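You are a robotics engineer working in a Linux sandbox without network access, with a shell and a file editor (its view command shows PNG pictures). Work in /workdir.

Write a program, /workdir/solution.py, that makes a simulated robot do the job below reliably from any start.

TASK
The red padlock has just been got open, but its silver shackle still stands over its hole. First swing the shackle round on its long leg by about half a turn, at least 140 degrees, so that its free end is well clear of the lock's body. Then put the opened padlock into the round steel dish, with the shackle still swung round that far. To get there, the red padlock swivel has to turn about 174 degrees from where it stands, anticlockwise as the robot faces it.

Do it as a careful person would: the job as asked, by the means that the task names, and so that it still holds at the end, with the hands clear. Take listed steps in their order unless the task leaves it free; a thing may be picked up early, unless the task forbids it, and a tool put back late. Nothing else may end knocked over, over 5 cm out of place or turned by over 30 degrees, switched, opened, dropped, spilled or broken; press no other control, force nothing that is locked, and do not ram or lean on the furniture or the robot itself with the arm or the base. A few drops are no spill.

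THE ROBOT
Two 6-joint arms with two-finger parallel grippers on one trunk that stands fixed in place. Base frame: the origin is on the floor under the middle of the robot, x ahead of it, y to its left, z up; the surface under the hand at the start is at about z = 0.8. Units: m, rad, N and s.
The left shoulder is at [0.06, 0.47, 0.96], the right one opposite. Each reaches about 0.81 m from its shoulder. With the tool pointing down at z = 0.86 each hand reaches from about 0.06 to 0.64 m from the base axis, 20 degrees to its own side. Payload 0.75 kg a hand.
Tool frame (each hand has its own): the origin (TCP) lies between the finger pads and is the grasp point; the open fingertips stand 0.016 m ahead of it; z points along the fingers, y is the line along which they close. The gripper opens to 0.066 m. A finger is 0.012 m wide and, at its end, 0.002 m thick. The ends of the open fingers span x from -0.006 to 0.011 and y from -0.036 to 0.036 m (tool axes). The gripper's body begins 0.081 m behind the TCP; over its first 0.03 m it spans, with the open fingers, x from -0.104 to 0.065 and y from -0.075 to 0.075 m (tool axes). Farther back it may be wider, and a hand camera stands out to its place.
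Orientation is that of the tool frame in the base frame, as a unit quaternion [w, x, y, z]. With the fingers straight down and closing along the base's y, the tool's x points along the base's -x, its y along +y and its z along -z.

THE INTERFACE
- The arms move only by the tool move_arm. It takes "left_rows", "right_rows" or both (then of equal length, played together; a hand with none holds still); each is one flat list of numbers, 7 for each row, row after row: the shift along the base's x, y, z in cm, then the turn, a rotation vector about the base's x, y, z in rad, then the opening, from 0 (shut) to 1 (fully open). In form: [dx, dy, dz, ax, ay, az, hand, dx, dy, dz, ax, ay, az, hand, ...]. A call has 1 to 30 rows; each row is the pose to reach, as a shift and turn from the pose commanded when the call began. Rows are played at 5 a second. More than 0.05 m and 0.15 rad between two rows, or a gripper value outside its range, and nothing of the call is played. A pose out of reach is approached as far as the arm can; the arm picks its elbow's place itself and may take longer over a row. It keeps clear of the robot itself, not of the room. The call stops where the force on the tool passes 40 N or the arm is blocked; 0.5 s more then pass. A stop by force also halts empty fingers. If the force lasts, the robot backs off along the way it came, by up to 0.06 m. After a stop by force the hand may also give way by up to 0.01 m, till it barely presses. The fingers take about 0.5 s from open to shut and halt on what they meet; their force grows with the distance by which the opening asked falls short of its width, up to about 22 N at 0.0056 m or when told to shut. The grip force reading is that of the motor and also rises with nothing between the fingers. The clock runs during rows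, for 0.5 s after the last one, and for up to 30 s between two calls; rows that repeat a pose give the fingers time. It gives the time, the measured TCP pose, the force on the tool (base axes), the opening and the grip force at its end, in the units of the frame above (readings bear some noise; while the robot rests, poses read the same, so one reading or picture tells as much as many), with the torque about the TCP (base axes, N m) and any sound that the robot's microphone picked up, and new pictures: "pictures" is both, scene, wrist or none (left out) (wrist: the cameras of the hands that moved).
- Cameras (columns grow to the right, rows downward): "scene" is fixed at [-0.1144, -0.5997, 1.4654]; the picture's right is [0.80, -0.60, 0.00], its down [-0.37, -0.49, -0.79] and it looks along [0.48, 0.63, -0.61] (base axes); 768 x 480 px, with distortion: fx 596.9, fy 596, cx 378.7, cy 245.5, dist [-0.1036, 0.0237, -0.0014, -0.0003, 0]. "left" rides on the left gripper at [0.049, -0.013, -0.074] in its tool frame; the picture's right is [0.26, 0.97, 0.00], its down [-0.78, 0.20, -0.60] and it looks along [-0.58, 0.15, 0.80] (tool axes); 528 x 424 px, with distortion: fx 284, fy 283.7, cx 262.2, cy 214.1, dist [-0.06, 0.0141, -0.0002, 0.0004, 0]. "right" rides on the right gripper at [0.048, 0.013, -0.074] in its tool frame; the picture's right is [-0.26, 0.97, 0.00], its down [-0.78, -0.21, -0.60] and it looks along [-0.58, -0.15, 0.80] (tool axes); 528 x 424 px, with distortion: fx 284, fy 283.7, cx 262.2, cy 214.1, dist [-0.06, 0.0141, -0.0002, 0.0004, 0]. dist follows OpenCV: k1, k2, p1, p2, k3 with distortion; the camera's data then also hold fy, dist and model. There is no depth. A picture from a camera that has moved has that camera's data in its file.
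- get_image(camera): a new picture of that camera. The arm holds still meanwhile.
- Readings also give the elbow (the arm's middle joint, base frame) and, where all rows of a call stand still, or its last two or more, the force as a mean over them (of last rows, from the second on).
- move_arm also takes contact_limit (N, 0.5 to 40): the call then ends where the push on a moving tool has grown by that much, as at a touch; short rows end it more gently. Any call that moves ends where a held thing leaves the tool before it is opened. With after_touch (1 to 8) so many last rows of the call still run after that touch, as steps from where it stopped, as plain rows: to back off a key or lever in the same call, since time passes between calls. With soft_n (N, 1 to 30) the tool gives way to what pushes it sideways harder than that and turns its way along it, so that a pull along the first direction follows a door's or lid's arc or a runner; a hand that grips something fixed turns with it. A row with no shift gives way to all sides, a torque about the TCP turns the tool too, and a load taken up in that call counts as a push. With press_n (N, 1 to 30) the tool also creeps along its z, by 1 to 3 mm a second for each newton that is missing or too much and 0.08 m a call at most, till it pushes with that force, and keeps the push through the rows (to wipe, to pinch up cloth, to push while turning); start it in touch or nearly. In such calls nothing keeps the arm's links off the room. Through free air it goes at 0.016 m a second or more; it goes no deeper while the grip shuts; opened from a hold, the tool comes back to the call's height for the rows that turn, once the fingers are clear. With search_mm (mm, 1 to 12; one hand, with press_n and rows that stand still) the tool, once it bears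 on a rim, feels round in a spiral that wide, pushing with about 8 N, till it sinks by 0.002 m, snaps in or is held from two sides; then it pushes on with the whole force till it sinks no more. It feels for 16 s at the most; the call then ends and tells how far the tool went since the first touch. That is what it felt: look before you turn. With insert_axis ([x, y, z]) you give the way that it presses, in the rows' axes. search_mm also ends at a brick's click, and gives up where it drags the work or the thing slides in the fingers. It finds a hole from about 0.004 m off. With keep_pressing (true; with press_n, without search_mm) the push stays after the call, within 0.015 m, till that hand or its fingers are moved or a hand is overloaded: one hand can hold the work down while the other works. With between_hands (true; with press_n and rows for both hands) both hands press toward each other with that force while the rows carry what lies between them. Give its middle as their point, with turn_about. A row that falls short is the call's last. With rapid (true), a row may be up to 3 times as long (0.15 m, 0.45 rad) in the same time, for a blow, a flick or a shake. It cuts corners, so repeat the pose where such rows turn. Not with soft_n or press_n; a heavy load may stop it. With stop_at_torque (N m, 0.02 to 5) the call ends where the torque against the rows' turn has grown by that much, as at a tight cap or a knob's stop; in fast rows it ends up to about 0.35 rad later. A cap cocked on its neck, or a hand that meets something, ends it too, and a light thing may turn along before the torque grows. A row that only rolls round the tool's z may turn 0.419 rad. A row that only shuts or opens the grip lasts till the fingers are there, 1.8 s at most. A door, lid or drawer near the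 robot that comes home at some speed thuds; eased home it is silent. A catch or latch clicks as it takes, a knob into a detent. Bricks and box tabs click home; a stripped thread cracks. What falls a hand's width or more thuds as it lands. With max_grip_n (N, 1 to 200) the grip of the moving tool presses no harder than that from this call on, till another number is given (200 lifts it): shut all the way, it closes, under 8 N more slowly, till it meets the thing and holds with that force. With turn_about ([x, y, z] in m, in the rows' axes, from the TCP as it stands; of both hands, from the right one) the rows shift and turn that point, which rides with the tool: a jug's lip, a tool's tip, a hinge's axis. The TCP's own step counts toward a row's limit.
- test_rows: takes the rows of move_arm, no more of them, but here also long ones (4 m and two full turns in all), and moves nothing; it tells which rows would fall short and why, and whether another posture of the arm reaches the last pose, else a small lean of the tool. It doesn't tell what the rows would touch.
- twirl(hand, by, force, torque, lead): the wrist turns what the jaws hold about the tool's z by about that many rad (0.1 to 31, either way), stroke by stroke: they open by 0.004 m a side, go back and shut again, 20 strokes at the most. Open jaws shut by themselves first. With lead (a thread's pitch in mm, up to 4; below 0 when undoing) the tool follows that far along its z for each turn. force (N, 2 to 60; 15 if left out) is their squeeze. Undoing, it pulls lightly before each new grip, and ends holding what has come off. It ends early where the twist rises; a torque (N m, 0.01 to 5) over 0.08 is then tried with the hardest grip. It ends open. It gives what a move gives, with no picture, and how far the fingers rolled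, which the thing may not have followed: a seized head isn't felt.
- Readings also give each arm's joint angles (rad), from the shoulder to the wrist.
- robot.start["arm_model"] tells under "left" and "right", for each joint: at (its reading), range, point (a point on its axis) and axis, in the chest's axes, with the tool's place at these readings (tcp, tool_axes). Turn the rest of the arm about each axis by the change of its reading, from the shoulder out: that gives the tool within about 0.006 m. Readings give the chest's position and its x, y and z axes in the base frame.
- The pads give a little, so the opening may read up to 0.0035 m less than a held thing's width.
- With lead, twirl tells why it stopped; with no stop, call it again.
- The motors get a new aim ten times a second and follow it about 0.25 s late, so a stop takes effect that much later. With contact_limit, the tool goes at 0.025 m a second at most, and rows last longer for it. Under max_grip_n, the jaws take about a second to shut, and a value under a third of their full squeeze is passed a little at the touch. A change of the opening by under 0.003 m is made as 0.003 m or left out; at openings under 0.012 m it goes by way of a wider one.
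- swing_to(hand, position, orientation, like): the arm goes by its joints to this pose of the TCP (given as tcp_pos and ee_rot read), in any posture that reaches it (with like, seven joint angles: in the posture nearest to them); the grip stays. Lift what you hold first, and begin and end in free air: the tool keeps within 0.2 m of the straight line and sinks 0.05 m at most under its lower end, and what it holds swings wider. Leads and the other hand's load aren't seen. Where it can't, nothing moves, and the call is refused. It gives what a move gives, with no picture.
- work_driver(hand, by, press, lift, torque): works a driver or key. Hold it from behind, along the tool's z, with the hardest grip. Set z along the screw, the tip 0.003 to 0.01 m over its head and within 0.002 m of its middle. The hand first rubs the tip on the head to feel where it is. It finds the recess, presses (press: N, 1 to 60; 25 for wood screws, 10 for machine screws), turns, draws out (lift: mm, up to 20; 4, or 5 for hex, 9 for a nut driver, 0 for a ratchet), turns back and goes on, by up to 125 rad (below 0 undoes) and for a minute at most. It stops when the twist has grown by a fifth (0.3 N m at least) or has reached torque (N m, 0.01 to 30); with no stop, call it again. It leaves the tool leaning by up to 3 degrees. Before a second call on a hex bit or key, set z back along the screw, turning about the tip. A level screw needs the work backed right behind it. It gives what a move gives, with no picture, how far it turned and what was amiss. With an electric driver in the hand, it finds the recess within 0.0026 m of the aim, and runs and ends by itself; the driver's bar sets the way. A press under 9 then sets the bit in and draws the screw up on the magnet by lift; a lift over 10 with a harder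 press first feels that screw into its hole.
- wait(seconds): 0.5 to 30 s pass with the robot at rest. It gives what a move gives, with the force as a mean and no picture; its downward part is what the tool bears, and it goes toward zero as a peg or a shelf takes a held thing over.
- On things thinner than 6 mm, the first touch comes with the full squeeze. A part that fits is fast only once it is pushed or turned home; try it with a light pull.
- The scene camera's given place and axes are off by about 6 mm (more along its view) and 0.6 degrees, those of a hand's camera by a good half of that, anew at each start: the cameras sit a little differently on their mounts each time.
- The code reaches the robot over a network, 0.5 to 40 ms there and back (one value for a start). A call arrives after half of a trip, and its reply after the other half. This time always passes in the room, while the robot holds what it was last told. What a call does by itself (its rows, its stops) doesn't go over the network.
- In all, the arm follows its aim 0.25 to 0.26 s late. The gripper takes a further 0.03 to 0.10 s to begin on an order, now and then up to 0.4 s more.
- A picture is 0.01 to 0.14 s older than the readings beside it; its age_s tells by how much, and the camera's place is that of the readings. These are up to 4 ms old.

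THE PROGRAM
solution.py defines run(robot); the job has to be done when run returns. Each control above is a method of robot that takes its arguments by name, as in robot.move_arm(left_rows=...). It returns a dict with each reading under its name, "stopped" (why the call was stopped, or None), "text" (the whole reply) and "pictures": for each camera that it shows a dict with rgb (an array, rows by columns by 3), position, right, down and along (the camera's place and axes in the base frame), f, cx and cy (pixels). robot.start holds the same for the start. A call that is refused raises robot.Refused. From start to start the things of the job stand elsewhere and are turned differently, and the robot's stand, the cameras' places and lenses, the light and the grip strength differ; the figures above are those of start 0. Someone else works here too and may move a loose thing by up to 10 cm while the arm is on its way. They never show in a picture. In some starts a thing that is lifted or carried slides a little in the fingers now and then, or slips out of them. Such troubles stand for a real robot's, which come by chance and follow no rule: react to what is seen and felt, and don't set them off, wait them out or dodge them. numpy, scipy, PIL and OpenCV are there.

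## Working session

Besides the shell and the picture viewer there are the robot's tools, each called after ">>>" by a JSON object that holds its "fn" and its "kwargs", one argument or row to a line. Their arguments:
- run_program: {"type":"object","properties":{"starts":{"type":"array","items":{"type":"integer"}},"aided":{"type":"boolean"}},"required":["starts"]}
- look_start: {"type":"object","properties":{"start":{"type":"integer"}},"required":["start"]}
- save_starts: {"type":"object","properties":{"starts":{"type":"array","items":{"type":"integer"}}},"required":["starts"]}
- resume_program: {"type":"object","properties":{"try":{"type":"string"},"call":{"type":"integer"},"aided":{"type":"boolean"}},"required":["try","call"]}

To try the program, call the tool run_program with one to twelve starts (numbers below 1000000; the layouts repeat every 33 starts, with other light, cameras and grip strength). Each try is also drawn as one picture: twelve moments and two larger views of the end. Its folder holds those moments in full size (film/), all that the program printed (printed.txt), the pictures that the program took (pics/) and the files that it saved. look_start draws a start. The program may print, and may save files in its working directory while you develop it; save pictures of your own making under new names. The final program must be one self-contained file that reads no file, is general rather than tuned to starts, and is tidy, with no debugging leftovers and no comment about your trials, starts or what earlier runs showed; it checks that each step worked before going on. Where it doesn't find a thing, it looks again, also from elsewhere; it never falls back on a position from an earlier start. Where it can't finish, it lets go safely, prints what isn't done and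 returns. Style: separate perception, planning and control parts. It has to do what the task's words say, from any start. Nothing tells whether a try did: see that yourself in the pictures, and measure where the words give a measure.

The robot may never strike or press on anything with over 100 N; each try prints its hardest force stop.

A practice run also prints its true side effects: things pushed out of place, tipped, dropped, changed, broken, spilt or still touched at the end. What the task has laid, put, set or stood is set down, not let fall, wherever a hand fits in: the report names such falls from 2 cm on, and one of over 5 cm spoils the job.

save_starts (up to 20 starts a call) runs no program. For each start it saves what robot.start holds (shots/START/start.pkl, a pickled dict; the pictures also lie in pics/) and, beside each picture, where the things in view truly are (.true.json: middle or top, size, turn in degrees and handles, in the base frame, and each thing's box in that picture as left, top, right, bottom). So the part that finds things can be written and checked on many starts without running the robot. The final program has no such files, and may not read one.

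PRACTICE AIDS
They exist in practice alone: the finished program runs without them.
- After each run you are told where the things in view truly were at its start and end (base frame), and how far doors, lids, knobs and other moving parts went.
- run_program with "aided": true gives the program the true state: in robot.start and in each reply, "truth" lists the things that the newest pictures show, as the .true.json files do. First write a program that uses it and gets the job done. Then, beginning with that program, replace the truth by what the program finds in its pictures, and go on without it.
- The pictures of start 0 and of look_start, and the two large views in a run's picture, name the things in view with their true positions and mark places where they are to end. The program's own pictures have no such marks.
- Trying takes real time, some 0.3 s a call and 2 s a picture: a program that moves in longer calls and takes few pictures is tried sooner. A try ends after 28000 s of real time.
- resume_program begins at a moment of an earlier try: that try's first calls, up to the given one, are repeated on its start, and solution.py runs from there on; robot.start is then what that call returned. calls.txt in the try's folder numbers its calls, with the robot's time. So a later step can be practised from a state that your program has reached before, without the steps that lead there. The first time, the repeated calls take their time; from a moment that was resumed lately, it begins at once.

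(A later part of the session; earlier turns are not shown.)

```bash
cd /workdir && cat src/b_perception.py
```

```text
# ----------------------------------------------------------------------------------------
# Perception
# ----------------------------------------------------------------------------------------

# body and wire: how well the picture bears out the body's outline and the shackle.
Sighting = namedtuple('Sighting', 'pose swing body wire')
Ridges = namedtuple('Ridges', 'pixels normals radius misses clarity seen')


def camera_pose(picture):
    axes = np.array([picture['right'], picture['down'], picture['along']]).T
    return Pose(picture['position'], Rotation.from_matrix(axes).as_matrix())


class View:
    """A picture with its lens and the pose of its camera."""

    def __init__(self, picture, pose=None):
        self.pose = pose or camera_pose(picture)
        self.focal = np.array([picture['f'], picture.get('fy', picture['f'])], float)
        self.centre = np.array([picture['cx'], picture['cy']], float)
        self.distortion = np.array(picture.get('dist', np.zeros(5)), float)
        self.rgb = cv2.GaussianBlur(np.asarray(picture['rgb'], np.float32), (0, 0), 0.6)
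        self.size = np.array(self.rgb.shape[1::-1])

    def carried_by(self, pose):
        """The same picture, with the camera's pose given in another frame."""
        view = copy(self)
        view.pose = pose
        return view

    def project(self, points):
        local = (points - self.pose.p) @ self.pose.R
        flat = np.clip(local[..., :2] / np.maximum(local[..., 2:], 1e-6), -3, 3)
        x, y = flat[..., 0], flat[..., 1]
        k1, k2, p1, p2, k3 = self.distortion
        r = x * x + y * y
        bent = np.stack([x * k + 2 * p1 * x * y + p2 * (r + 2 * x * x),
                         y * k + 2 * p2 * x * y + p1 * (r + 2 * y * y)], -1)
        return bent * self.focal + self.centre

    def ray(self, pixel):
        flat = ((pixel - self.centre) / self.focal).reshape(1, 1, 2)
        flat = cv2.undistortPoints(flat, np.eye(3), self.distortion).ravel()
        return self.pose.R @ np.r_[flat, 1]

    def pixels_per_metre(self, points):
        return self.focal[0] / np.maximum((points - self.pose.p) @ self.pose.R[:, 2], 0.01)

    def shows(self, pixels, border=0):
        return ((pixels >= border) & (pixels <= self.size - 1 - border)).all(-1)

    def colours(self, pixels):
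        grid = np.float32(pixels).reshape(-1, pixels.shape[-2], 2)
        found = cv2.remap(self.rgb, grid, None, cv2.INTER_LINEAR,
                          borderMode=cv2.BORDER_REPLICATE)
        return found.reshape(*pixels.shape[:-1], 3)

    def profiles(self, pixels, normals, offsets):
        """Colours along each pixel's normal."""
        return self.colours(pixels[:, None] + offsets[..., None] * normals[:, None])


def ramp(value, low, high):
    return np.clip((value - low) / (high - low), 0, 1)


def chroma(rgb):
    total = rgb.sum(-1) + 15
    return (rgb[..., 0] - rgb[..., 1]) / total, (rgb[..., 1] - rgb[..., 2]) / total


def redness(rgb):
    red, yellow = chroma(rgb)
    return ramp(np.minimum(red - 2.2 * yellow, red - 0.04), 0.01, 0.06) * (rgb[..., 0] > 32)


def woodness(rgb):
    red, yellow = chroma(rgb)
    return ramp(yellow, 0.07, 0.13) * ramp(red, 0.0, 0.04) * ramp(rgb[..., 0], 55, 80)


def steelness(rgb):
    return ramp(np.hypot(*chroma(rgb)), 0.14, 0.08) * ramp(rgb.max(-1), 55, 95)


def sideways(directions):
    normals = np.c_[directions[:, 1], -directions[:, 0]]
    return normals / (np.linalg.norm(normals, axis=1, keepdims=True) + 1e-9)


def peak_middle(offsets, strength, width):
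    """Per row: the middle of the highest peak."""
    offsets = np.broadcast_to(offsets, strength.shape)
    peak = np.take_along_axis(offsets, strength.argmax(1)[:, None], 1)
    weight = np.maximum(strength - 0.4 * strength.max(1, keepdims=True), 0)
    weight = weight * (np.abs(offsets - peak) <= width) + 1e-9
    return (weight * offsets).sum(1) / weight.sum(1)


def improve(state, spread, pixels_of, normals, misses, weights):
    """One Gauss-Newton step that moves model pixels along their normals by their misses."""
    pixels = pixels_of(state)
    slopes = np.array([((pixels_of(state + step) - pixels) * normals).sum(1) / 1e-5
                       for step in 1e-5 * np.eye(len(state))])
    stiffness = np.asarray(spread) ** -2.0
    return state + np.linalg.solve((slopes * weights) @ slopes.T + np.diag(stiffness),
                                   slopes @ (weights * misses) - stiffness * state)


def fit_mount(picture, mount, gap):
    """The hand camera's true pose in the tool frame, from the edges of the fingers.

    Also gives the share of these edges that were found.
    """
    points, directions = [], []
    for side in (-1, 1):
        corners = (FINGER_OUTLINE + [0, gap / 2, 0]) * [1, side, 1]
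        for start, end in zip(corners, corners[1:]):
            points.append(start + np.linspace(0.15, 0.85, 10)[:, None] * (end - start))
            directions.append(np.tile(side * (start - end), (10, 1)))
    points, directions = np.vstack(points), np.vstack(directions)
    view = View(picture, mount)

    def pixels_of(state):
        view.pose = mount.nudged(state)
        return view.project(points)

    def contrast(state):
        inner, outer = view.profiles(pixels_of(state), normals, np.array([-2.5, 2.5])).max(-1).T
        return (np.clip(outer - inner, 0, 40) * (inner < 90)).mean()

    normals = sideways(view.project(points + 0.01 * directions) - view.project(points))
    across, along = np.arange(-6, 7) / 1000, np.arange(-9, 10, 3) / 1000
    state = max((np.r_[mount.R @ shift, 0, 0, 0] for shift in product(across, across, along)),
                key=contrast)
    for reach in (5, 4, 3, 3):
        offsets = np.arange(-reach, reach + 0.1, 0.5)
        brightness = view.profiles(pixels_of(state), normals, offsets).max(-1)
        rise = np.gradient(brightness, axis=1) * (brightness[:, :1] < 90)
        misses, found = peak_middle(offsets, rise, 2), rise.max(1) > 4
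        weights = 2 * found / (1 + (3 * misses / reach) ** 2)
        state = improve(state, [0.003] * 6, pixels_of, normals, misses, weights)
    return mount.nudged(state), np.mean(found & (np.abs(misses) < 0.7))


def outline(view, pose, shape, count=70):
    """Points spread along a convex shape's outline, and the outward normals in the picture."""
    pixels = view.project(pose @ shape)
    hull = cv2.convexHull(np.float32(pixels), returnPoints=False)[:, 0]
    hull = np.r_[hull, hull[0]]
    edges = np.diff(pixels[hull], axis=0)
    way = np.r_[0, np.cumsum(np.linalg.norm(edges, axis=1) + 1e-6)]
    stops = (np.arange(count) + 0.5) / count * way[-1]
    edge = np.searchsorted(way, stops) - 1
    share = ((stops - way[edge]) / np.diff(way)[edge])[:, None]
    return shape[hull[edge]] * (1 - share) + shape[hull[edge + 1]] * share, sideways(edges[edge])


def red_edges(view, pixels, normals, reach):
    """Along each normal: where the red ends, whether it does, and the brightness beyond."""
    offsets = np.arange(-reach - 4, reach + 4.1, 0.5)
    red = np.float32(redness(view.profiles(pixels, normals, offsets)))
    red = cv2.morphologyEx(red, cv2.MORPH_CLOSE, np.ones((1, 9)))  # fills in highlights
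    step = np.float32([[1] * 7 + [0] + [-1] * 7]) / 7
    fall, offsets = cv2.filter2D(red, -1, step)[:, 8:-8], offsets[8:-8]
    rough = offsets[(fall - 0.1 * np.abs(offsets) / reach).argmax(1)]
    colours = view.profiles(pixels, normals, rough[:, None] + np.arange(-4.5, 4.6, 0.5))
    outer = colours[:, -4:].mean(1)
    contrast = colours[:, :4].mean(1) - outer
    size = (contrast ** 2).sum(1) + 1e-6
    blend = ((colours[:, 3:-3] - outer[:, None]) * contrast[:, None]).sum(-1) / size[:, None]
    found = (fall.max(1) > 0.4) & (size > 15 ** 2) & view.shows(pixels, 5)
    return rough - 3.25 + 0.5 * np.clip(blend, 0, 1).sum(1), found, outer.max(1)


def hidden_by_body(view, pose, points):
    sight = pose.inverse() @ view.pose.p - points
    sight /= np.linalg.norm(sight, axis=1, keepdims=True)
    probes = points[:, None] + np.linspace(0.003, 0.06, 20)[:, None] * sight[:, None]
    x, y, z = np.abs(probes / [HALF_LENGTH, HALF_WIDTH, HALF_THICKNESS]).T
    return ((x < 1) & (y ** BODY_ROUNDNESS + z ** BODY_ROUNDNESS < 1)).any(0)


def appearance(rgb):
    red, yellow = chroma(rgb)
    return np.stack([rgb.mean(-1) / 130, 2 * red, 4.5 * yellow], -1)


def wire_ridges(view, pose, swing, reach):
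    """Across the shackle: where a stripe unlike both of its sides lies, and how clearly."""
    points = shackle(swing)
    pixels = view.project(pose @ points)
    normals = sideways(np.gradient(pixels, axis=0))
    radius = WIRE_RADIUS * view.pixels_per_metre(pose @ points)[:, None]
    count = int(np.ceil(4 * reach / radius.mean()))
    offsets = radius * np.arange(-count - 6, count + 7) / 4
    looks = appearance(view.profiles(pixels, normals, offsets))

    def beside(quarters):
        return looks[:, 6 + quarters:looks.shape[1] - 6 + quarters]

    unlike = [[np.linalg.norm(beside(core) - beside(flank), axis=-1) for core in range(-2, 3)]
              for flank in (-6, 6)]
    strength, offsets = np.min(unlike, 0).mean(0), offsets[:, 6:-6]
    seen = view.shows(pixels, 2) & ~hidden_by_body(view, pose, points)
    return Ridges(pixels, normals, radius[:, 0], peak_middle(offsets, strength, radius),
                  ramp(strength.max(1), 0.1, 0.5) * seen, seen)


def wire_support(view, pose, swing):
    """Positive where the picture shows the shackle so; parts in line count only once."""
    ridges = wire_ridges(view, pose, swing, 0.4 * WIRE_RADIUS * view.pixels_per_metre(pose.p))
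    apart = np.linalg.norm(ridges.pixels[:, None] - ridges.pixels, axis=-1)
    crowd = np.maximum(1 - apart / (2 * ridges.radius), 0).sum(1)
    return ((ridges.clarity - 0.25) * ridges.seen / crowd).sum() / 8


def red_outline(view, pose, close):
    """The body's outline as far as it is red.

    The end that faces the camera may mirror the bench and look brown. It is left out till
    the fit is close, and then its colour tells at which of its rims the red ends.
    """
    points, normals = outline(view, pose, BODY)
    eye = pose.inverse() @ view.pose.p
    end = np.sign(eye[0]) * points[:, 0] > HALF_LENGTH - 1e-5
    if abs(eye[0]) < HALF_LENGTH + 0.1 * abs(eye[2]) or not 0 < end.mean() < 0.6:
        return points, normals
    if not close:
        return points[~end], normals[~end]
    if redness(view.colours(view.project(pose @ (points[end] * [1, 0.8, 0])))).mean() < 0.5:
        points[end, 2] = np.copysign(points[end, 2], eye[2])
    return points, normals


def fit_lock(view, pose, swing, spread, reach=12, close=False):
    """Fit the lock's pose to the body's outline, and to the shackle if a swing is given.

    spread: how far the place, the turn (both in the view's axes) and the swing may be off.
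    """
    state = np.zeros(7)

    def pixels_of(state):
        model = points if swing is None else np.vstack([points, shackle(swing + state[6])])
        return view.project(pose.nudged(state) @ model)

    for stage, reach in enumerate(np.round(np.maximum(reach * 0.6 ** np.arange(7), 2))):
        now = pose.nudged(state)
        points, normals = red_outline(view, now, close or stage > 3)
        misses, found, beyond = red_edges(view, view.project(now @ points), normals, reach)
        found &= beyond > 60  # a dark neighbour is a finger, which may hide the true edge
        body = np.mean(found & (np.abs(misses) < 1.2))
        noise = np.full(len(misses), 0.7)
        if swing is not None:
            ridges = wire_ridges(view, now, swing + state[6], reach)
            normals, misses = np.vstack([normals, ridges.normals]), np.r_[misses, ridges.misses]
            found, noise = np.r_[found, ridges.clarity ** 2], np.r_[noise, 0.15 * ridges.radius + 0.3]
        weights = 0.3 * found / noise ** 2 / (1 + (misses / (noise + reach / 3)) ** 2)
        state = improve(state, spread, pixels_of, normals, misses, weights)
    pose = pose.nudged(state)
    if swing is None:
        return Sighting(pose, None, body, 0.0)
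    swing = wrapped(swing + state[6])
    return Sighting(pose, swing, body, wire_support(view, pose, swing))


def leg_support(view, pose):
    """Positive where the leg taken for the long one enters the body and the other doesn't."""
    if (pose.inverse() @ view.pose.p)[0] < HALF_LENGTH + 0.01:
        return 0.0
    roots = [[[HALF_LENGTH + x, leg + y, 0] for x in (0, 0.001) for y in (-0.001, 0, 0.001)]
             for leg in (-LEG_Y, LEG_Y)]
    long, short = view.colours(view.project(pose @ roots))[..., 2].mean(1)
    return 0.2 * np.clip((long - short) / (long + short + 20) * 2, -1, 1)


def key_support(view, pose):
    """How clearly a brass disc shows where the key's head should be."""
    middle = np.array([KEY_X, 0, 0])
    rim = (KEY - middle)[KEY[:, 0] < KEY_X + 0.003]
    pixels = view.project(pose @ (middle + np.array([0.75 * rim, 1.3 * rim])))
    head, around = appearance(view.colours(pixels))
    brass = ramp(np.median(head[:, 2]), 0.3, 0.6)
    return 0.25 * brass * ramp(np.linalg.norm(head - around, axis=1), 0.1, 0.5).mean()


def best_reading(view, poses, spread, last=None):
    """Of some poses that suit the body, the one whose shackle and key show best.

    Where the picture leaves it open, the reading stays with the last one.
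    """
    def marks(pose):
        return leg_support(view, pose) + key_support(view, pose)

    def sameness(pose, swing):
        if not last or pose.R[:, 1] @ last.pose.R[:, 1] < 0.7:
            return 0.0
        return 0.05 + 0.15 * ramp(abs(wrapped(swing - last.swing)), 35 * DEG, 10 * DEG)

    guesses = []
    for pose in poses:
        support, swing = max((wire_support(view, pose, swing) + sameness(pose, swing), swing)
                             for swing in np.arange(-180, 180, 8) * DEG)
        guesses.append((support + marks(pose), pose, swing))
    guesses.sort(key=lambda guess: -guess[0])
    fits = [fit_lock(view, pose, swing, spread, 4, True) for _, pose, swing in guesses[:4]]
    return max(fits, key=lambda fit: fit.body + fit.wire + marks(fit.pose) + sameness(*fit[:2]))


def red_places(view):
    """Places on the bench that show a red patch of about the lock's size, likeliest first."""
    mask = cv2.morphologyEx(np.uint8(redness(view.rgb) > 0.5), cv2.MORPH_CLOSE, np.ones((3, 3)))
    _, _, boxes, middles = cv2.connectedComponentsWithStats(mask)
    places = []
    for area, middle in zip(boxes[1:, cv2.CC_STAT_AREA], middles[1:]):
        ray = view.ray(middle)
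        if area < 30 or ray[2] > -0.2:
            continue
        place = view.pose.p + ray * (BENCH_Z + HALF_THICKNESS - view.pose.p[2]) / ray[2]
        size = area / cv2.contourArea(cv2.convexHull(np.float32(view.project(place + BODY))))
        around = view.colours(view.project(place + 0.04 * ring(24)))
        ground = np.maximum(woodness(around), steelness(around)).mean()
        if 0.25 < size < 2.2 and ground > 0.3 and (np.clip(place[:2], *WORK_AREA) == place[:2]).all():
            places.append((abs(np.log(size)) - ground, place))
    return [place for _, place in sorted(places, key=lambda item: item[0])]


LYING_SPREAD = [0.02, 0.02, 0.01, 0.06, 0.06, 0.3, 0.3]
HELD_SPREAD = [0.005, 0.001, 0.005, 0.05, 0.2, 0.02, 0.3]


def find_lying_lock(view):
    """The lock on the bench or in the dish, lying any way round, or None."""
    for place in red_places(view)[:2]:
        fits = [fit_lock(view, level(place, heading), None, LYING_SPREAD)
                for heading in np.arange(0, 180, 30) * DEG]
        first = max(fits, key=lambda fit: fit.body)
        across = [fit for fit in fits if abs(fit.pose.R[:, 0] @ first.pose.R[:, 0]) < 0.7]
        bodies = [first] + sorted(across, key=lambda fit: -fit.body)[:1]
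        poses = [fit.pose @ end @ face for fit in bodies
                 for end in (Pose(), END_FOR_END) for face in (Pose(), TURNED_OVER)]
        lock = best_reading(view, poses, LYING_SPREAD)
        if lock.body > 0.35 and lock.wire > 0:
            return lock
    return None


def follow_lying_lock(view, last):
    """The lock at or close to where it was last seen, or None."""
    body = fit_lock(view, level(last.pose.p, last.pose.heading), None, LYING_SPREAD, 25)
    lock = best_reading(view, [body.pose, body.pose @ TURNED_OVER], LYING_SPREAD, last)
    return lock if lock.body > 0.45 and lock.wire > 0 else find_lying_lock(view)


def find_held_lock(view, last):
    """The lock between the fingers, for a view in the tool frame, or None."""
    starts = [last.pose.nudged(np.array([0, -last.pose.p[1], 0, 0, pitch * DEG, 0]))
              for pitch in (0, -15, 15, -35, 35)]
    fits = [fit_lock(view, start, None, HELD_SPREAD, 16, close)
            for start in starts for close in (True, False)]
    poses = [fit.pose for fit in sorted(fits, key=lambda fit: -fit.body)[:6]]
    lock = best_reading(view, poses + [pose @ TURNED_OVER for pose in poses], HELD_SPREAD, last)
    return lock if lock.body > 0.25 else None


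def find_end_face(view, pose):
    """A lock's pose, shifted within the plane of its red end face to where that shows, or None."""
    points, normals = outline(view, pose, END_FACE)

    def contrast(shift):
        pixels = view.project(pose @ (points + shift))
        return (redness(view.profiles(pixels, normals, np.array([-5, -2, 2, 5]))) @ [1, 1, -1, -1]).mean()

    across = np.arange(-24, 25) / 1000
    shift = max(product([0], across, across), key=contrast)
    return pose @ Pose(shift) if contrast(shift) > 0.4 else None


def find_fingertips(before, view, tool, ray):
    """How far shut fingers that have come into view are off their pose, or None.

    The shift is sought along a ray, and a little to each side.
    """
    points, normals = outline(view, tool, SHUT_FINGERS, 120)
    front = points[:, 2] > FINGERTIP[2] - 0.02

    def contrast(shift):
        pixels = view.project(tool @ points[front] + shift)
        was, now = (woodness(each.profiles(pixels, normals[front], np.array([-3, 3])))
                    for each in (before, view))
        return np.mean(was[:, 0] * (1 - now[:, 0]) * now[:, 1] * view.shows(pixels, 3))

    shift = max((along * ray + across * tool.R[:, 1] for along in np.arange(-24, 25) / 1000
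                 for across in np.arange(-7, 7.1, 0.5) / 1000), key=contrast)
    return shift if contrast(shift) > 0.2 else None


def edge_field(view, blur):
    """Per pixel: the direction across an edge with its angle doubled, longer where clearer."""
    looks = cv2.GaussianBlur(np.float32(appearance(view.rgb)), (0, 0), 0.8)
    x, y = (cv2.Sobel(looks, -1, *order) / 8 for order in ((1, 0), (0, 1)))
    field = np.dstack([(x * x - y * y).sum(-1), (2 * x * y).sum(-1)])
    field /= (x * x + y * y).sum(-1, keepdims=True) + 0.025 ** 2
    return cv2.GaussianBlur(field, (0, 0), blur)


def dish_support(view, field, wood, floor, changes):
    """How well the rim and the floor's edge show, for some shifts and tilts of the dish."""
    def along(circle, image):
        points = floor + changes[:, None, :3] + circle
        points[..., 2] += changes[:, 3:] @ circle[:, :2].T
        pixels = np.float32(view.project(points))
        return pixels, cv2.remap(image, pixels, None, cv2.INTER_LINEAR)

    rim = DISH_RADIUS * ring(60) + [0, 0, DISH_DEPTH]
    support = -along(rim[::2] * [0.93, 0.93, 1], wood)[1].mean(1)
    for circle in (rim, DISH_FLOOR_RADIUS * ring(60)):
        pixels, edges = along(circle, field)
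        run = ((np.roll(pixels, 1, 1) - np.roll(pixels, -1, 1)) @ [1, 1j]) ** 2
        support -= (edges @ [1, -1j] * run / (np.abs(run) + 1e-9)).real.mean(1)
    return support - ((changes[:, 2:] / [0.04, 0.4, 0.4]) ** 2).sum(1)


def fit_dish(view, floor):
    """The middle of the dish's floor, within a hand's width of a guess, and its support."""
    wood = np.float32(woodness(view.rgb))
    blur = max(0.001 * view.pixels_per_metre(floor), 0.8)
    rough, fine = edge_field(view, 1.5 * blur), edge_field(view, 0.7 * blur)
    across, up = np.arange(-105, 106, 3) / 1000, [-0.006, 0, 0.006]
    grid = np.array(list(product(across, across, up, [0], [0])))
    steps = np.array(list(product((-1, 0, 1), repeat=5))) * [0.001, 0.001, 0.001, 0.015, 0.015]
    chances, fits = dish_support(view, rough, wood, floor, grid), []
    for _ in range(8):
        best = grid[chances.argmax()]
        chances[np.linalg.norm(grid[:, :2] - best[:2], axis=1) < 0.005] = -np.inf
        for field, scale in 4 * [(rough, 1)] + 3 * [(fine, 0.6)]:
            support = dish_support(view, field, wood, floor, best + scale * steps)
            best = best + scale * steps[support.argmax()]
        fits.append((floor + best[:3], support.max()))
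    return max(fits, key=lambda fit: fit[1])


def steel_places(view):
    """Places on the bench where a dish-sized patch of steel shows, likeliest first."""
    cell = 0.004
    x, y = np.meshgrid(*(np.arange(low, high, cell) for low, high in zip(*WORK_AREA)))
    points = np.stack([x, y, np.full_like(x, BENCH_Z + DISH_HEIGHT)], -1)
    pixels, sight = view.project(points), view.pose.p - points
    shown = view.shows(pixels) & (sight[..., 2] > 0.4 * np.linalg.norm(sight, axis=-1))
    steel, wood = (np.float32(kind(view.colours(pixels)) * shown) for kind in (steelness, woodness))
    steps = np.arange(-24, 25) * cell
    radius = np.hypot(steps, steps[:, None]) / DISH_RADIUS
    disc, band = np.float32(radius < 0.92), np.float32((radius > 1.08) & (radius < 1.3))
    inside = cv2.filter2D(steel - wood, -1, disc / disc.sum())
    score = np.maximum(inside, 0) * cv2.filter2D(wood, -1, band / band.sum())
    for _ in range(3):
        if score.max() > 0.03:
            best = points.reshape(-1, 3)[score.argmax()]
            score[np.linalg.norm(points - best, axis=-1) < 0.06] = 0
            yield best - [0, 0, DISH_DEPTH]


def find_dish(view, guess=None, least=0.9):
    """The middle of the dish's floor, or None; ask for less support if it is partly hidden."""
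    guesses = steel_places(view) if guess is None else [guess]
    fits = [fit_dish(view, np.r_[place[:2], BENCH_Z + DISH_FLOOR_HEIGHT]) for place in guesses]
    floor, support = max(fits, key=lambda fit: fit[1], default=(None, 0))
    return np.r_[floor[:2], BENCH_Z + DISH_FLOOR_HEIGHT] if support > least else None


def bare_share(views, place, radius):
    """The share of a round patch of the bench that some view shows as bare wood."""
    points = [place[0], place[1], BENCH_Z] + np.vstack([radius * ring(20), radius / 2 * ring(10)])
    bare = np.zeros(len(points))
    for view in views:
        pixels = view.project(points)
        bare = np.maximum(bare, woodness(view.colours(pixels)) * view.shows(pixels))
    return bare.mean()
```

```bash
cd /workdir && cat src/c_planning.py src/d_control.py
```

```text
# ----------------------------------------------------------------------------------------
# Planning
# ----------------------------------------------------------------------------------------

SIDES = {'left': 1, 'right': -1}
OTHER = {'left': 'right', 'right': 'left'}

SWING_AIM, SWING_ENOUGH, SWING_LEAST = 170 * DEG, 159 * DEG, 148 * DEG
GRIP_POINT = FINGERTIP - [0, 0, 0.0062]  # the lock's middle when the tips are on the bench
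WIDE_GAP, NARROW_GAP = 0.064, 0.05
LOOK_DISTANCE = 0.09
PUSH_X, PUSH_RADIUS, PUSH_STANDOFF = 0.029, 0.023, 0.07
PUSH_LEAD = 24 * DEG  # how far the shackle runs ahead of the pushing fingertips
PUSH_AXES = np.array([[0, 0, -1], [0, -1, 0], [-1, 0, 0]])
SWUNG_MIDDLE = np.array([0.005, -0.011, 0])  # the point that goes over the dish's middle
RELAY_COST = 12

Plan = namedtuple('Plan', 'cost pose side gap', defaults=[None] * 3)
NO_PLAN = Plan(np.inf)


def cheapest(plans):
    return min([NO_PLAN, *plans], key=lambda plan: plan.cost)


def angle_about(axis, start, end):
    return np.arctan2(np.linalg.det([axis, start, end]), start @ end - (start @ axis) * (end @ axis))


class Arm:
    """An arm's kinematics: waist, shoulder, elbow and a wrist of three crossing axes."""

    def __init__(self, start, side):
        model = start['arm_model'][side]
        chest = Pose(start['chest position'], np.transpose(start['chest axes']))
        lengths = np.linalg.norm(model['axis'], axis=1)
        self.used = lengths > 0.5
        self.axes = np.array(model['axis'])[self.used] / lengths[self.used, None] @ chest.R.T
        self.points = chest @ np.array(model['point'])[self.used]
        self.rest = np.array(model['at'])[self.used]
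        self.limits = np.array(model['range'])[self.used].T
        tool = chest @ Pose(model['tcp'], np.transpose(model['tool_axes']))
        self.tool = Pose(tool.p, Rotation.from_matrix(tool.R).as_matrix())

    def pose(self, joints):
        motion = Pose()
        for axis, point, angle in zip(self.axes, self.points, joints - self.rest):
            rotation = turn(axis * angle)
            motion = motion @ Pose(point - rotation @ point, rotation)
        return motion @ self.tool

    def reach(self, pose):
        """From the shoulder to the wrist."""
        return pose @ self.tool.inverse() @ self.points[4] - self.points[1]

    def joints(self, pose):
        upper, fore = np.diff(self.points[[1, 2, 4]], axis=0)
        reach, axes = self.reach(pose), self.axes
        waist = angle_about(axes[0], upper + fore, reach)
        cosine = (reach @ reach - upper @ upper - fore @ fore) / 2
        cosine /= np.linalg.norm(upper) * np.linalg.norm(fore)
        elbow = np.arccos(np.clip(cosine, -1, 1)) - angle_about(axes[2], upper, fore)
        swivel, bend = turn(waist * axes[0]), turn(elbow * axes[2])
        shoulder = angle_about(axes[1], upper + bend @ fore, swivel.T @ reach)
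        wrist = (swivel @ turn(shoulder * axes[1]) @ bend).T @ pose.R @ self.tool.R.T
        pitch = angle_about(axes[4], axes[3], axes[5])
        frame = np.c_[axes[3], axes[4], np.cross(axes[3], axes[4])]
        wrist = Rotation.from_matrix(frame.T @ wrist @ turn(pitch * axes[4]) @ frame)
        return wrapped(self.rest + np.r_[waist, shoulder, elbow, wrist.as_euler('XYX') - [0, pitch, 0]])

    def strain(self, pose):
        """How awkward a pose is: a stretched arm, a straight wrist, joints near their ends."""
        stretch = np.linalg.norm(self.reach(pose))
        if not 0.22 < stretch < 0.597:
            return np.inf
        joints = self.joints(pose)
        room = np.minimum(joints - self.limits[0], self.limits[1] - joints)
        room[4] = min(room[4], joints[4] - 0.1)
        if room.min() < 0.1:
            return np.inf
        return ((max(stretch - 0.54, 0) / 0.02) ** 2 + (joints[3] / 1.5) ** 2
                + (np.maximum(0.5 - room, 0) ** 2).sum() * 25)

    def line(self, start, end, step):
        """Poses along a straight line, turning the way that the joints can."""
        first, last = self.joints(start), self.joints(end)
        count = int(np.ceil(max(np.linalg.norm(end.p - start.p) / step,
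                                np.abs(last - first).max() / (4 * step), 1)))
        return [Pose(start.p + share * (end.p - start.p), self.pose(first + share * (last - first)).R)
                for share in np.arange(1, count + 1) / count]


GRIPPER_BODY = np.array(list(product(np.linspace(-0.11, 0.07, 13), np.linspace(-0.08, 0.08, 11),
                                     [-0.075, -0.11])))


@lru_cache
def hand_shape(gap):
    """Points on the fingers and, with a margin, on the gripper's body."""
    fingers = [FINGERTIP + [edge * (FINGERTIP_HALF_WIDTH + 0.2 * back),
                            side * min(gap / 2 + 0.002 + 0.55 * back, 0.075), -back]
               for back, edge, side in product(np.arange(0, 0.09, 0.01), (-1, 1), (-1, 1))]
    return np.vstack([fingers, GRIPPER_BODY])


def lock_shape(lock):
    wire = shackle(lock.swing)
    return lock.pose @ np.vstack([BODY, KEY, wire + [0, 0, WIRE_RADIUS], wire - [0, 0, WIRE_RADIUS]])


def clearance(points, dish, margin=0.004):
    """The least height of some points over the bench and over the dish's widened wall."""
    radii = [DISH_FLOOR_RADIUS - margin - 0.003, DISH_RADIUS - margin,
             DISH_RADIUS + margin + 0.008, DISH_RADIUS + margin + 0.01]
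    wall = np.interp(np.hypot(*(points - dish).T[:2]), radii,
                     [DISH_FLOOR_HEIGHT, DISH_HEIGHT, DISH_HEIGHT, 0])
    return (points[:, 2] - BENCH_Z - wall).min()


def transfer(arm, start, goal, shape, dish, height, step):
    """Up, across and down, so that a shape in the tool frame passes at a height over all."""
    across = arm.line(start, goal, step)
    level_z = max([pose.p[2] + height - clearance(pose @ shape, dish, 0.025)
                   for pose in across[:-1]], default=BENCH_Z)
    up, over = (pose.raised(max(level_z - pose.p[2], 0)) for pose in (start, goal))
    return arm.line(start, up, step) + arm.line(up, over, step) + arm.line(over, goal, step)


def upright(pose):
    return pose if pose.R[2, 2] > 0 else pose @ TURNED_OVER


def face_up(held):
    """From the held lock's upright frame, whose z is on the hand's side, to its own frame."""
    return Pose() if held.pose.R[2, 2] < 0 else TURNED_OVER


def unwound(swing):
    """The swing counted from the stop that ends its turn, a little beyond the half turn."""
    return wrapped(swing - 20 * DEG) + 20 * DEG


def is_swung(lock, least=SWING_ENOUGH):
    return unwound(lock.swing) >= least


def is_in_dish(lock, dish):
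    return np.hypot(*(lock.pose.p - dish)[:2]) < DISH_FLOOR_RADIUS


def is_between_pads(lock, slack):
    """Whether the open fingers are round a lock that is given in the tool frame."""
    off = lock.pose.p - GRIP_POINT
    return max(abs(off[0]) - 0.004, abs(off[1]) - 0.006, off[2] - 0.0018) < slack


def is_firm(held):
    """Whether the fingers have the lock well between their pads."""
    off = held.pose.p - GRIP_POINT
    return abs(off[0]) < 0.008 and off[2] < 0.0045


def frees_shackle(held):
    """Whether the hand's camera sees the shackle, and the other hand has room to push it."""
    return -20 * DEG < np.arctan2(-held.pose.R[2, 0], held.pose.R[0, 0]) < 24 * DEG


def grasp(lean, facing=Pose()):
    """The tool in the upright lock's frame; its camera is on the shackle's side at first."""
    return facing @ Pose(R=turn([0, lean * DEG, 0])) @ TURNED_OVER @ Pose(-GRIP_POINT)


GRASPS = [Plan(((lean - 12) / 15) ** 2 + cost, grasp(lean, facing))
          for facing, cost in ((Pose(), 0), (END_FOR_END, 3))
          for lean in (-30, -15, 0, 8, 15, 25, 35, 45)]
HEADINGS = np.arange(0, 360, 22.5) * DEG
SPOTS = [np.array([x, y, BENCH_Z])
         for x in np.arange(0.28, 0.47, 0.045) for y in np.arange(-0.15, 0.21, 0.05)]


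def bench_cost(arm, tool, dish, gap):
    """The cost of a pose with the fingertips on the bench, and of the way to it."""
    if min(clearance(tool.backed(back) @ hand_shape(gap), dish) for back in (0, 0.03)) < -0.003:
        return np.inf
    return max(arm.strain(tool), arm.strain(tool.backed(LOOK_DISTANCE)))


def plan_look(arms, tools, place):
    """The hand and the pose for a close look at a place."""
    def cost(side, pose):
        way = np.abs(arms[side].joints(pose) - arms[side].joints(tools[side]))
        return arms[side].strain(pose) + way.max()

    poses = [(level(place, heading) @ grasp(lean)).backed(LOOK_DISTANCE + 0.02)
             for heading in HEADINGS for lean in (10, 30)]
    return cheapest(Plan(cost(side, pose), pose, side) for side in arms for pose in poses)


def plan_touchdown(arm, held, place, heading, dish, middle=np.zeros(3)):
    """The tool's pose that lays the held lock down with one of its points over a place."""
    shape = np.vstack([lock_shape(held), hand_shape(NARROW_GAP)[:4]])
    for pitch in (0, -20, 20, -40, 40, -60, 60):
        lock = level(place, heading) @ Pose(R=turn([0, pitch * DEG, 0])) @ face_up(held)
        tool = lock @ Pose(-middle) @ held.pose.inverse()
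        if -tool.R[2, 2] > np.cos(48 * DEG):
            tool = tool.raised(place[2] - (tool @ shape)[:, 2].min())
            return Plan(bench_cost(arm, tool, dish, NARROW_GAP) + abs(pitch) / 10, tool)
    return NO_PLAN


def plan_placing(arm, held, dish):
    return cheapest(plan_touchdown(arm, held, dish, heading, dish, SWUNG_MIDDLE)
                    for heading in HEADINGS)


def pusher_at(lock_pose, tip):
    """The pushing tool, facing the lock's end with its tips at a point of the lock's frame."""
    return Pose(lock_pose @ tip, upright(lock_pose).R @ PUSH_AXES) @ Pose(-FINGERTIP)


def pusher_on_arc(lock_pose, x, angle):
    return pusher_at(lock_pose, round_long_leg(x, PUSH_RADIUS, angle))


def plan_station(arms, side, held, dish, spots):
    """Where to hold the lock, low over bare bench, with its shackle to the other hand."""
    def plan(spot, height):
        lock = level(spot.pose + [0, 0, height], -SIDES[side] * 90 * DEG)
        lock = lock @ Pose(R=turn([0, -40 * DEG, 0])) @ face_up(held)
        holder = lock @ held.pose.inverse()
        pushers = [pusher_on_arc(lock, x, angle * DEG)
                   for x, angle in ((PUSH_X, -90), (PUSH_X, 90), (PUSH_STANDOFF, 0))]
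        points = [holder @ hand_shape(2 * HALF_WIDTH), holder @ lock_shape(held)]
        if clearance(np.vstack(points + [p @ hand_shape(0) for p in pushers]), dish, 0.02) < 0.01:
            return NO_PLAN
        strain = arms[side].strain(holder) + max(map(arms[OTHER[side]].strain, pushers))
        return Plan(spot.cost + strain + 100 * (height - 0.05), holder)

    if not frees_shackle(held):
        return NO_PLAN
    return cheapest(plan(spot, height) for spot in spots for height in (0.05, 0.08))


def free_spots(views, dish):
    """Places beside the dish, the cheaper the more bare wood shows there."""
    return [Plan(10 * (1 - bare_share(views, spot, 0.06)) + 5 * np.hypot(*(spot - [0.37, 0, 0])[:2]), spot)
            for spot in SPOTS if np.hypot(*(spot - dish)[:2]) > DISH_RADIUS + 0.075]


class GraspChooser:
    """Weighs the grasps by how well they serve the step that comes next."""

    def __init__(self, arms, swing, dish, spots):
        self.arms, self.dish, self.options = arms, dish, []
        spots = sorted(spots, key=lambda spot: spot.cost)[:8]
        for side, option in product(arms, GRASPS):
            held = Sighting(option.pose.inverse(), swing, 1, 1)
            onward = plan_placing(arms[side], held, dish).cost
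            if not is_swung(held):
                onward = plan_station(arms, side, held, dish, spots).cost + min(onward, 3)
            self.options.append(Plan(option.cost + min(onward, RELAY_COST), option.pose, side))
        self.options.sort(key=lambda option: option.cost)

    def grasp_for(self, pose, limit=np.inf):
        lock = level(pose.p, pose.heading)
        lock = lock.raised(HALF_THICKNESS - clearance(pose.p[None], self.dish))
        best = Plan(limit)
        for option, (gap, cost) in product(self.options, ((WIDE_GAP, 0), (NARROW_GAP, 1))):
            cost += option.cost
            if cost < best.cost:
                cost += bench_cost(self.arms[option.side], lock @ option.pose, self.dish, gap)
                best = min(best, option._replace(cost=cost, gap=gap), key=lambda plan: plan.cost)
        return best if best.pose else NO_PLAN


def plan_relay(arms, side, held, dish, spots):
    """Where to lay the lock down so that a hand can take it well for the next step."""
    chooser, best = GraspChooser(arms, held.swing, dish, spots), NO_PLAN
    for spot, heading in product(sorted(spots, key=lambda spot: spot.cost), HEADINGS):
        if spot.cost + chooser.options[0].cost >= best.cost:
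            break
        down = plan_touchdown(arms[side], held, spot.pose, heading, dish)
        cost = spot.cost + down.cost
        if cost < best.cost:
            cost += chooser.grasp_for(level(spot.pose, heading), best.cost - cost).cost
            best = cheapest([best, down._replace(cost=cost)])
    return best


def parked(side):
    return Pose([0.3, SIDES[side] * 0.36, 1.07], np.diag([-1, 1, -1]))


def lookouts():
    """Poses from which the hands' cameras cover the bench between them."""
    for x, y, side in product((0.36, 0.26, 0.44), (0.08, 0.24), SIDES):
        yield side, Pose([x, SIDES[side] * y, 1.03], np.diag([-1, 1, -1]))


# ----------------------------------------------------------------------------------------
# Control
# ----------------------------------------------------------------------------------------

FAST, STEADY, SLOW = 0.035, 0.02, 0.008  # metres a row
ROW_SHIFT, ROW_TURN, CALL_ROWS = 0.045, 0.14, 29
HELD_GAPS = (0.03, 0.043)


class Setback(Exception):
    """A step did not work out; the job goes on from a fresh look."""


class Friction:
    """How far each joint rests from its aim: by a sag, and by a lag behind its last move."""

    def __init__(self, arm):
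        sags, lags = [0, 0.017, 0.008, 0, 0, 0], [0.003, 0.02, 0.008, 0.004, 0.004, 0.004]
        self.arm, self.state = arm, np.c_[sags, lags]
        self.doubt = np.array([np.diag([0.004, lag / 3]) ** 2 for lag in lags])

    def slack(self, joints):
        """Each joint's sag and lag; the shoulder's grow as the arm reaches out."""
        reach = np.hypot(*self.arm.reach(self.arm.pose(joints))[:2])
        return self.state + (reach - 0.45) * np.outer([0, 1, 0, 0, 0, 0], [0.065, 0.027])

    def resting_aim(self, joints):
        return joints - self.slack(joints)[:, 0]

    def aims(self, joints, aim, course):
        """Aims that take the joints along a course, and how far each last runs one way."""
        aims, run = [], np.zeros(6)
        for goal in course:
            change, (sag, lag) = goal - joints, self.slack(goal).T
            moves, way = np.abs(change) > 0.0015, np.sign(change)
            run = np.where(moves, np.where(way == np.sign(run), run, 0) + change, run)
            aim = np.where(moves, goal - sag + way * lag, aim)
            joints = np.where(moves, goal, joints)
            aims.append(aim)
        return aims, run

    def learn(self, joints, aim, runs, travel):
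        """A Kalman step for each joint that came to rest at one end of its slack."""
        size = np.linalg.norm(travel)
        self.doubt += np.diag(np.hypot([0.0005, 0.0003], [0.006 * size, 0.003 * size]) ** 2)
        for state, doubt, (sag, lag), miss, run, moved in zip(
                self.state, self.doubt, self.slack(joints), joints - aim, runs, travel):
            if abs(run) > 0.02 or moved * np.sign(run) > 0.0015:
                weights = np.array([1, -np.sign(run)])
            elif abs(miss - sag) > lag:
                weights = np.array([1, np.sign(miss - sag)])
            else:
                continue
            gain = doubt @ weights / (weights @ doubt @ weights + 0.0012 ** 2)
            state += gain * (miss - weights @ [sag, lag])
            state[1] = np.clip(state[1], 0.001, 0.04)
            doubt -= np.outer(gain, weights @ doubt)


class Hand:
    """One arm with its gripper and camera. `readings` is shared between the hands."""

    def __init__(self, robot, side, readings):
        self.robot, self.side, self.readings = robot, side, readings
        self.arm = Arm(robot.start, side)
        self.friction = Friction(self.arm)
        self.aim = self.friction.resting_aim(self.joints)
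        self.opening, self.held = min(self.gap / FULL_GAP, 1), None
        picture = robot.start['pictures'][side]
        self.given_mount = self.pose.inverse() @ camera_pose(picture)
        self.mount, self.mount_share = fit_mount(picture, self.given_mount, self.gap)

    @property
    def pose(self):
        w, x, y, z = self.readings[self.side + '_ee_rot']
        return Pose(self.readings[self.side + '_tcp_pos'], Rotation.from_quat([x, y, z, w]).as_matrix())

    @property
    def joints(self):
        return np.array(self.readings[self.side + '_joint angles'])[self.arm.used]

    @property
    def gap(self):
        return self.readings[self.side + '_finger_gap']

    def grips_lock(self):
        return self.opening == 0 and HELD_GAPS[0] < self.gap < HELD_GAPS[1]

    def check_hold(self):
        if self.held and not self.grips_lock():
            self.held = None
            raise Setback('the lock slipped out of the fingers')

    def play(self, poses):
        """Send commanded poses as rows; gives why the arm stopped, if it did."""
        base = self.arm.pose(self.aim)
        rows = [float(value) for pose in poses
                for value in (*100 * (pose.p - base.p), *turn_between(base.R, pose.R), self.opening)]
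        try:
            reply = self.robot.move_arm(**{self.side + '_rows': rows})
        except self.robot.Refused as refusal:
            raise Setback(f'the {self.side} arm refused a move: {refusal}') from None
        self.readings.update(reply)
        self.aim = self.joints if reply['stopped'] else self.arm.joints(poses[-1])
        self.check_hold()
        return reply['stopped']

    def follow(self, path, touching=False):
        """Go through some poses; when touching, the arm may end short of the last one."""
        before = self.joints
        offset = self.arm.pose(before).p - self.pose.p
        course = [self.arm.joints(pose.shifted(offset)) for pose in path]
        aims, runs = self.friction.aims(before, self.aim, course)
        poses = [self.arm.pose(self.aim)]
        for start, end in zip([poses[0], *map(self.arm.pose, aims)], map(self.arm.pose, aims)):
            count = int(np.ceil(max(np.linalg.norm(end.p - start.p) / ROW_SHIFT,
                                    np.linalg.norm(turn_between(start.R, end.R)) / ROW_TURN)))
            poses += [start.towards(end, (index + 1) / count) for index in range(count)]
        for first in range(1, len(poses), CALL_ROWS):
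            part = poses[first:first + CALL_ROWS]
            stopped = self.play(part + part[-1:])
            if stopped and touching:
                return
            if stopped:
                raise Setback(f'the {self.side} arm was stopped: {stopped}')
        if not touching:
            self.friction.learn(self.joints, self.aim, runs, self.joints - before)

    def go(self, target, step=STEADY, touching=False):
        self.follow(self.arm.line(self.pose, target, step), touching)

    def settle(self, target, step=STEADY, tolerance=0.002):
        """Go to a pose, and mend what the arm falls short by."""
        for _ in range(3):
            self.go(target, step)
            if np.linalg.norm(self.pose.p - target.p) < tolerance:
                return

    def travel(self, goal, dish):
        """Go over the things on the bench; with the lock as low as that allows."""
        shape, height, step = hand_shape(FULL_GAP), 0.04, FAST
        if self.held:
            shape = np.vstack([hand_shape(2 * HALF_WIDTH), lock_shape(self.held)])
            height, step = 0.02, STEADY
        self.follow(transfer(self.arm, self.pose, goal, shape, dish, height, step))

    def set_gap(self, gap):
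        if abs(self.opening - gap / FULL_GAP) > 0.01:
            self.opening, self.held = gap / FULL_GAP, None
            self.play([self.arm.pose(self.aim)] * 4)

    def look(self):
        """A view from the hand's camera, in the base frame as this arm reads it."""
        picture = self.robot.get_image(camera=self.side)['pictures'][self.side]
        if self.mount_share < 0.9 and self.gap > NARROW_GAP:
            fit = fit_mount(picture, self.given_mount, self.gap)
            if fit[1] > self.mount_share:
                self.mount, self.mount_share = fit
        return View(picture, camera_pose(picture) @ self.given_mount.inverse() @ self.mount)

    def look_at_held(self):
        """See how the lock sits in the fingers by now; gives the view."""
        self.check_hold()
        view = self.look()
        held = find_held_lock(view.carried_by(self.mount), self.held)
        if not held:
            raise Setback("the lock doesn't show between the fingers")
        self.held = held
        return view
```

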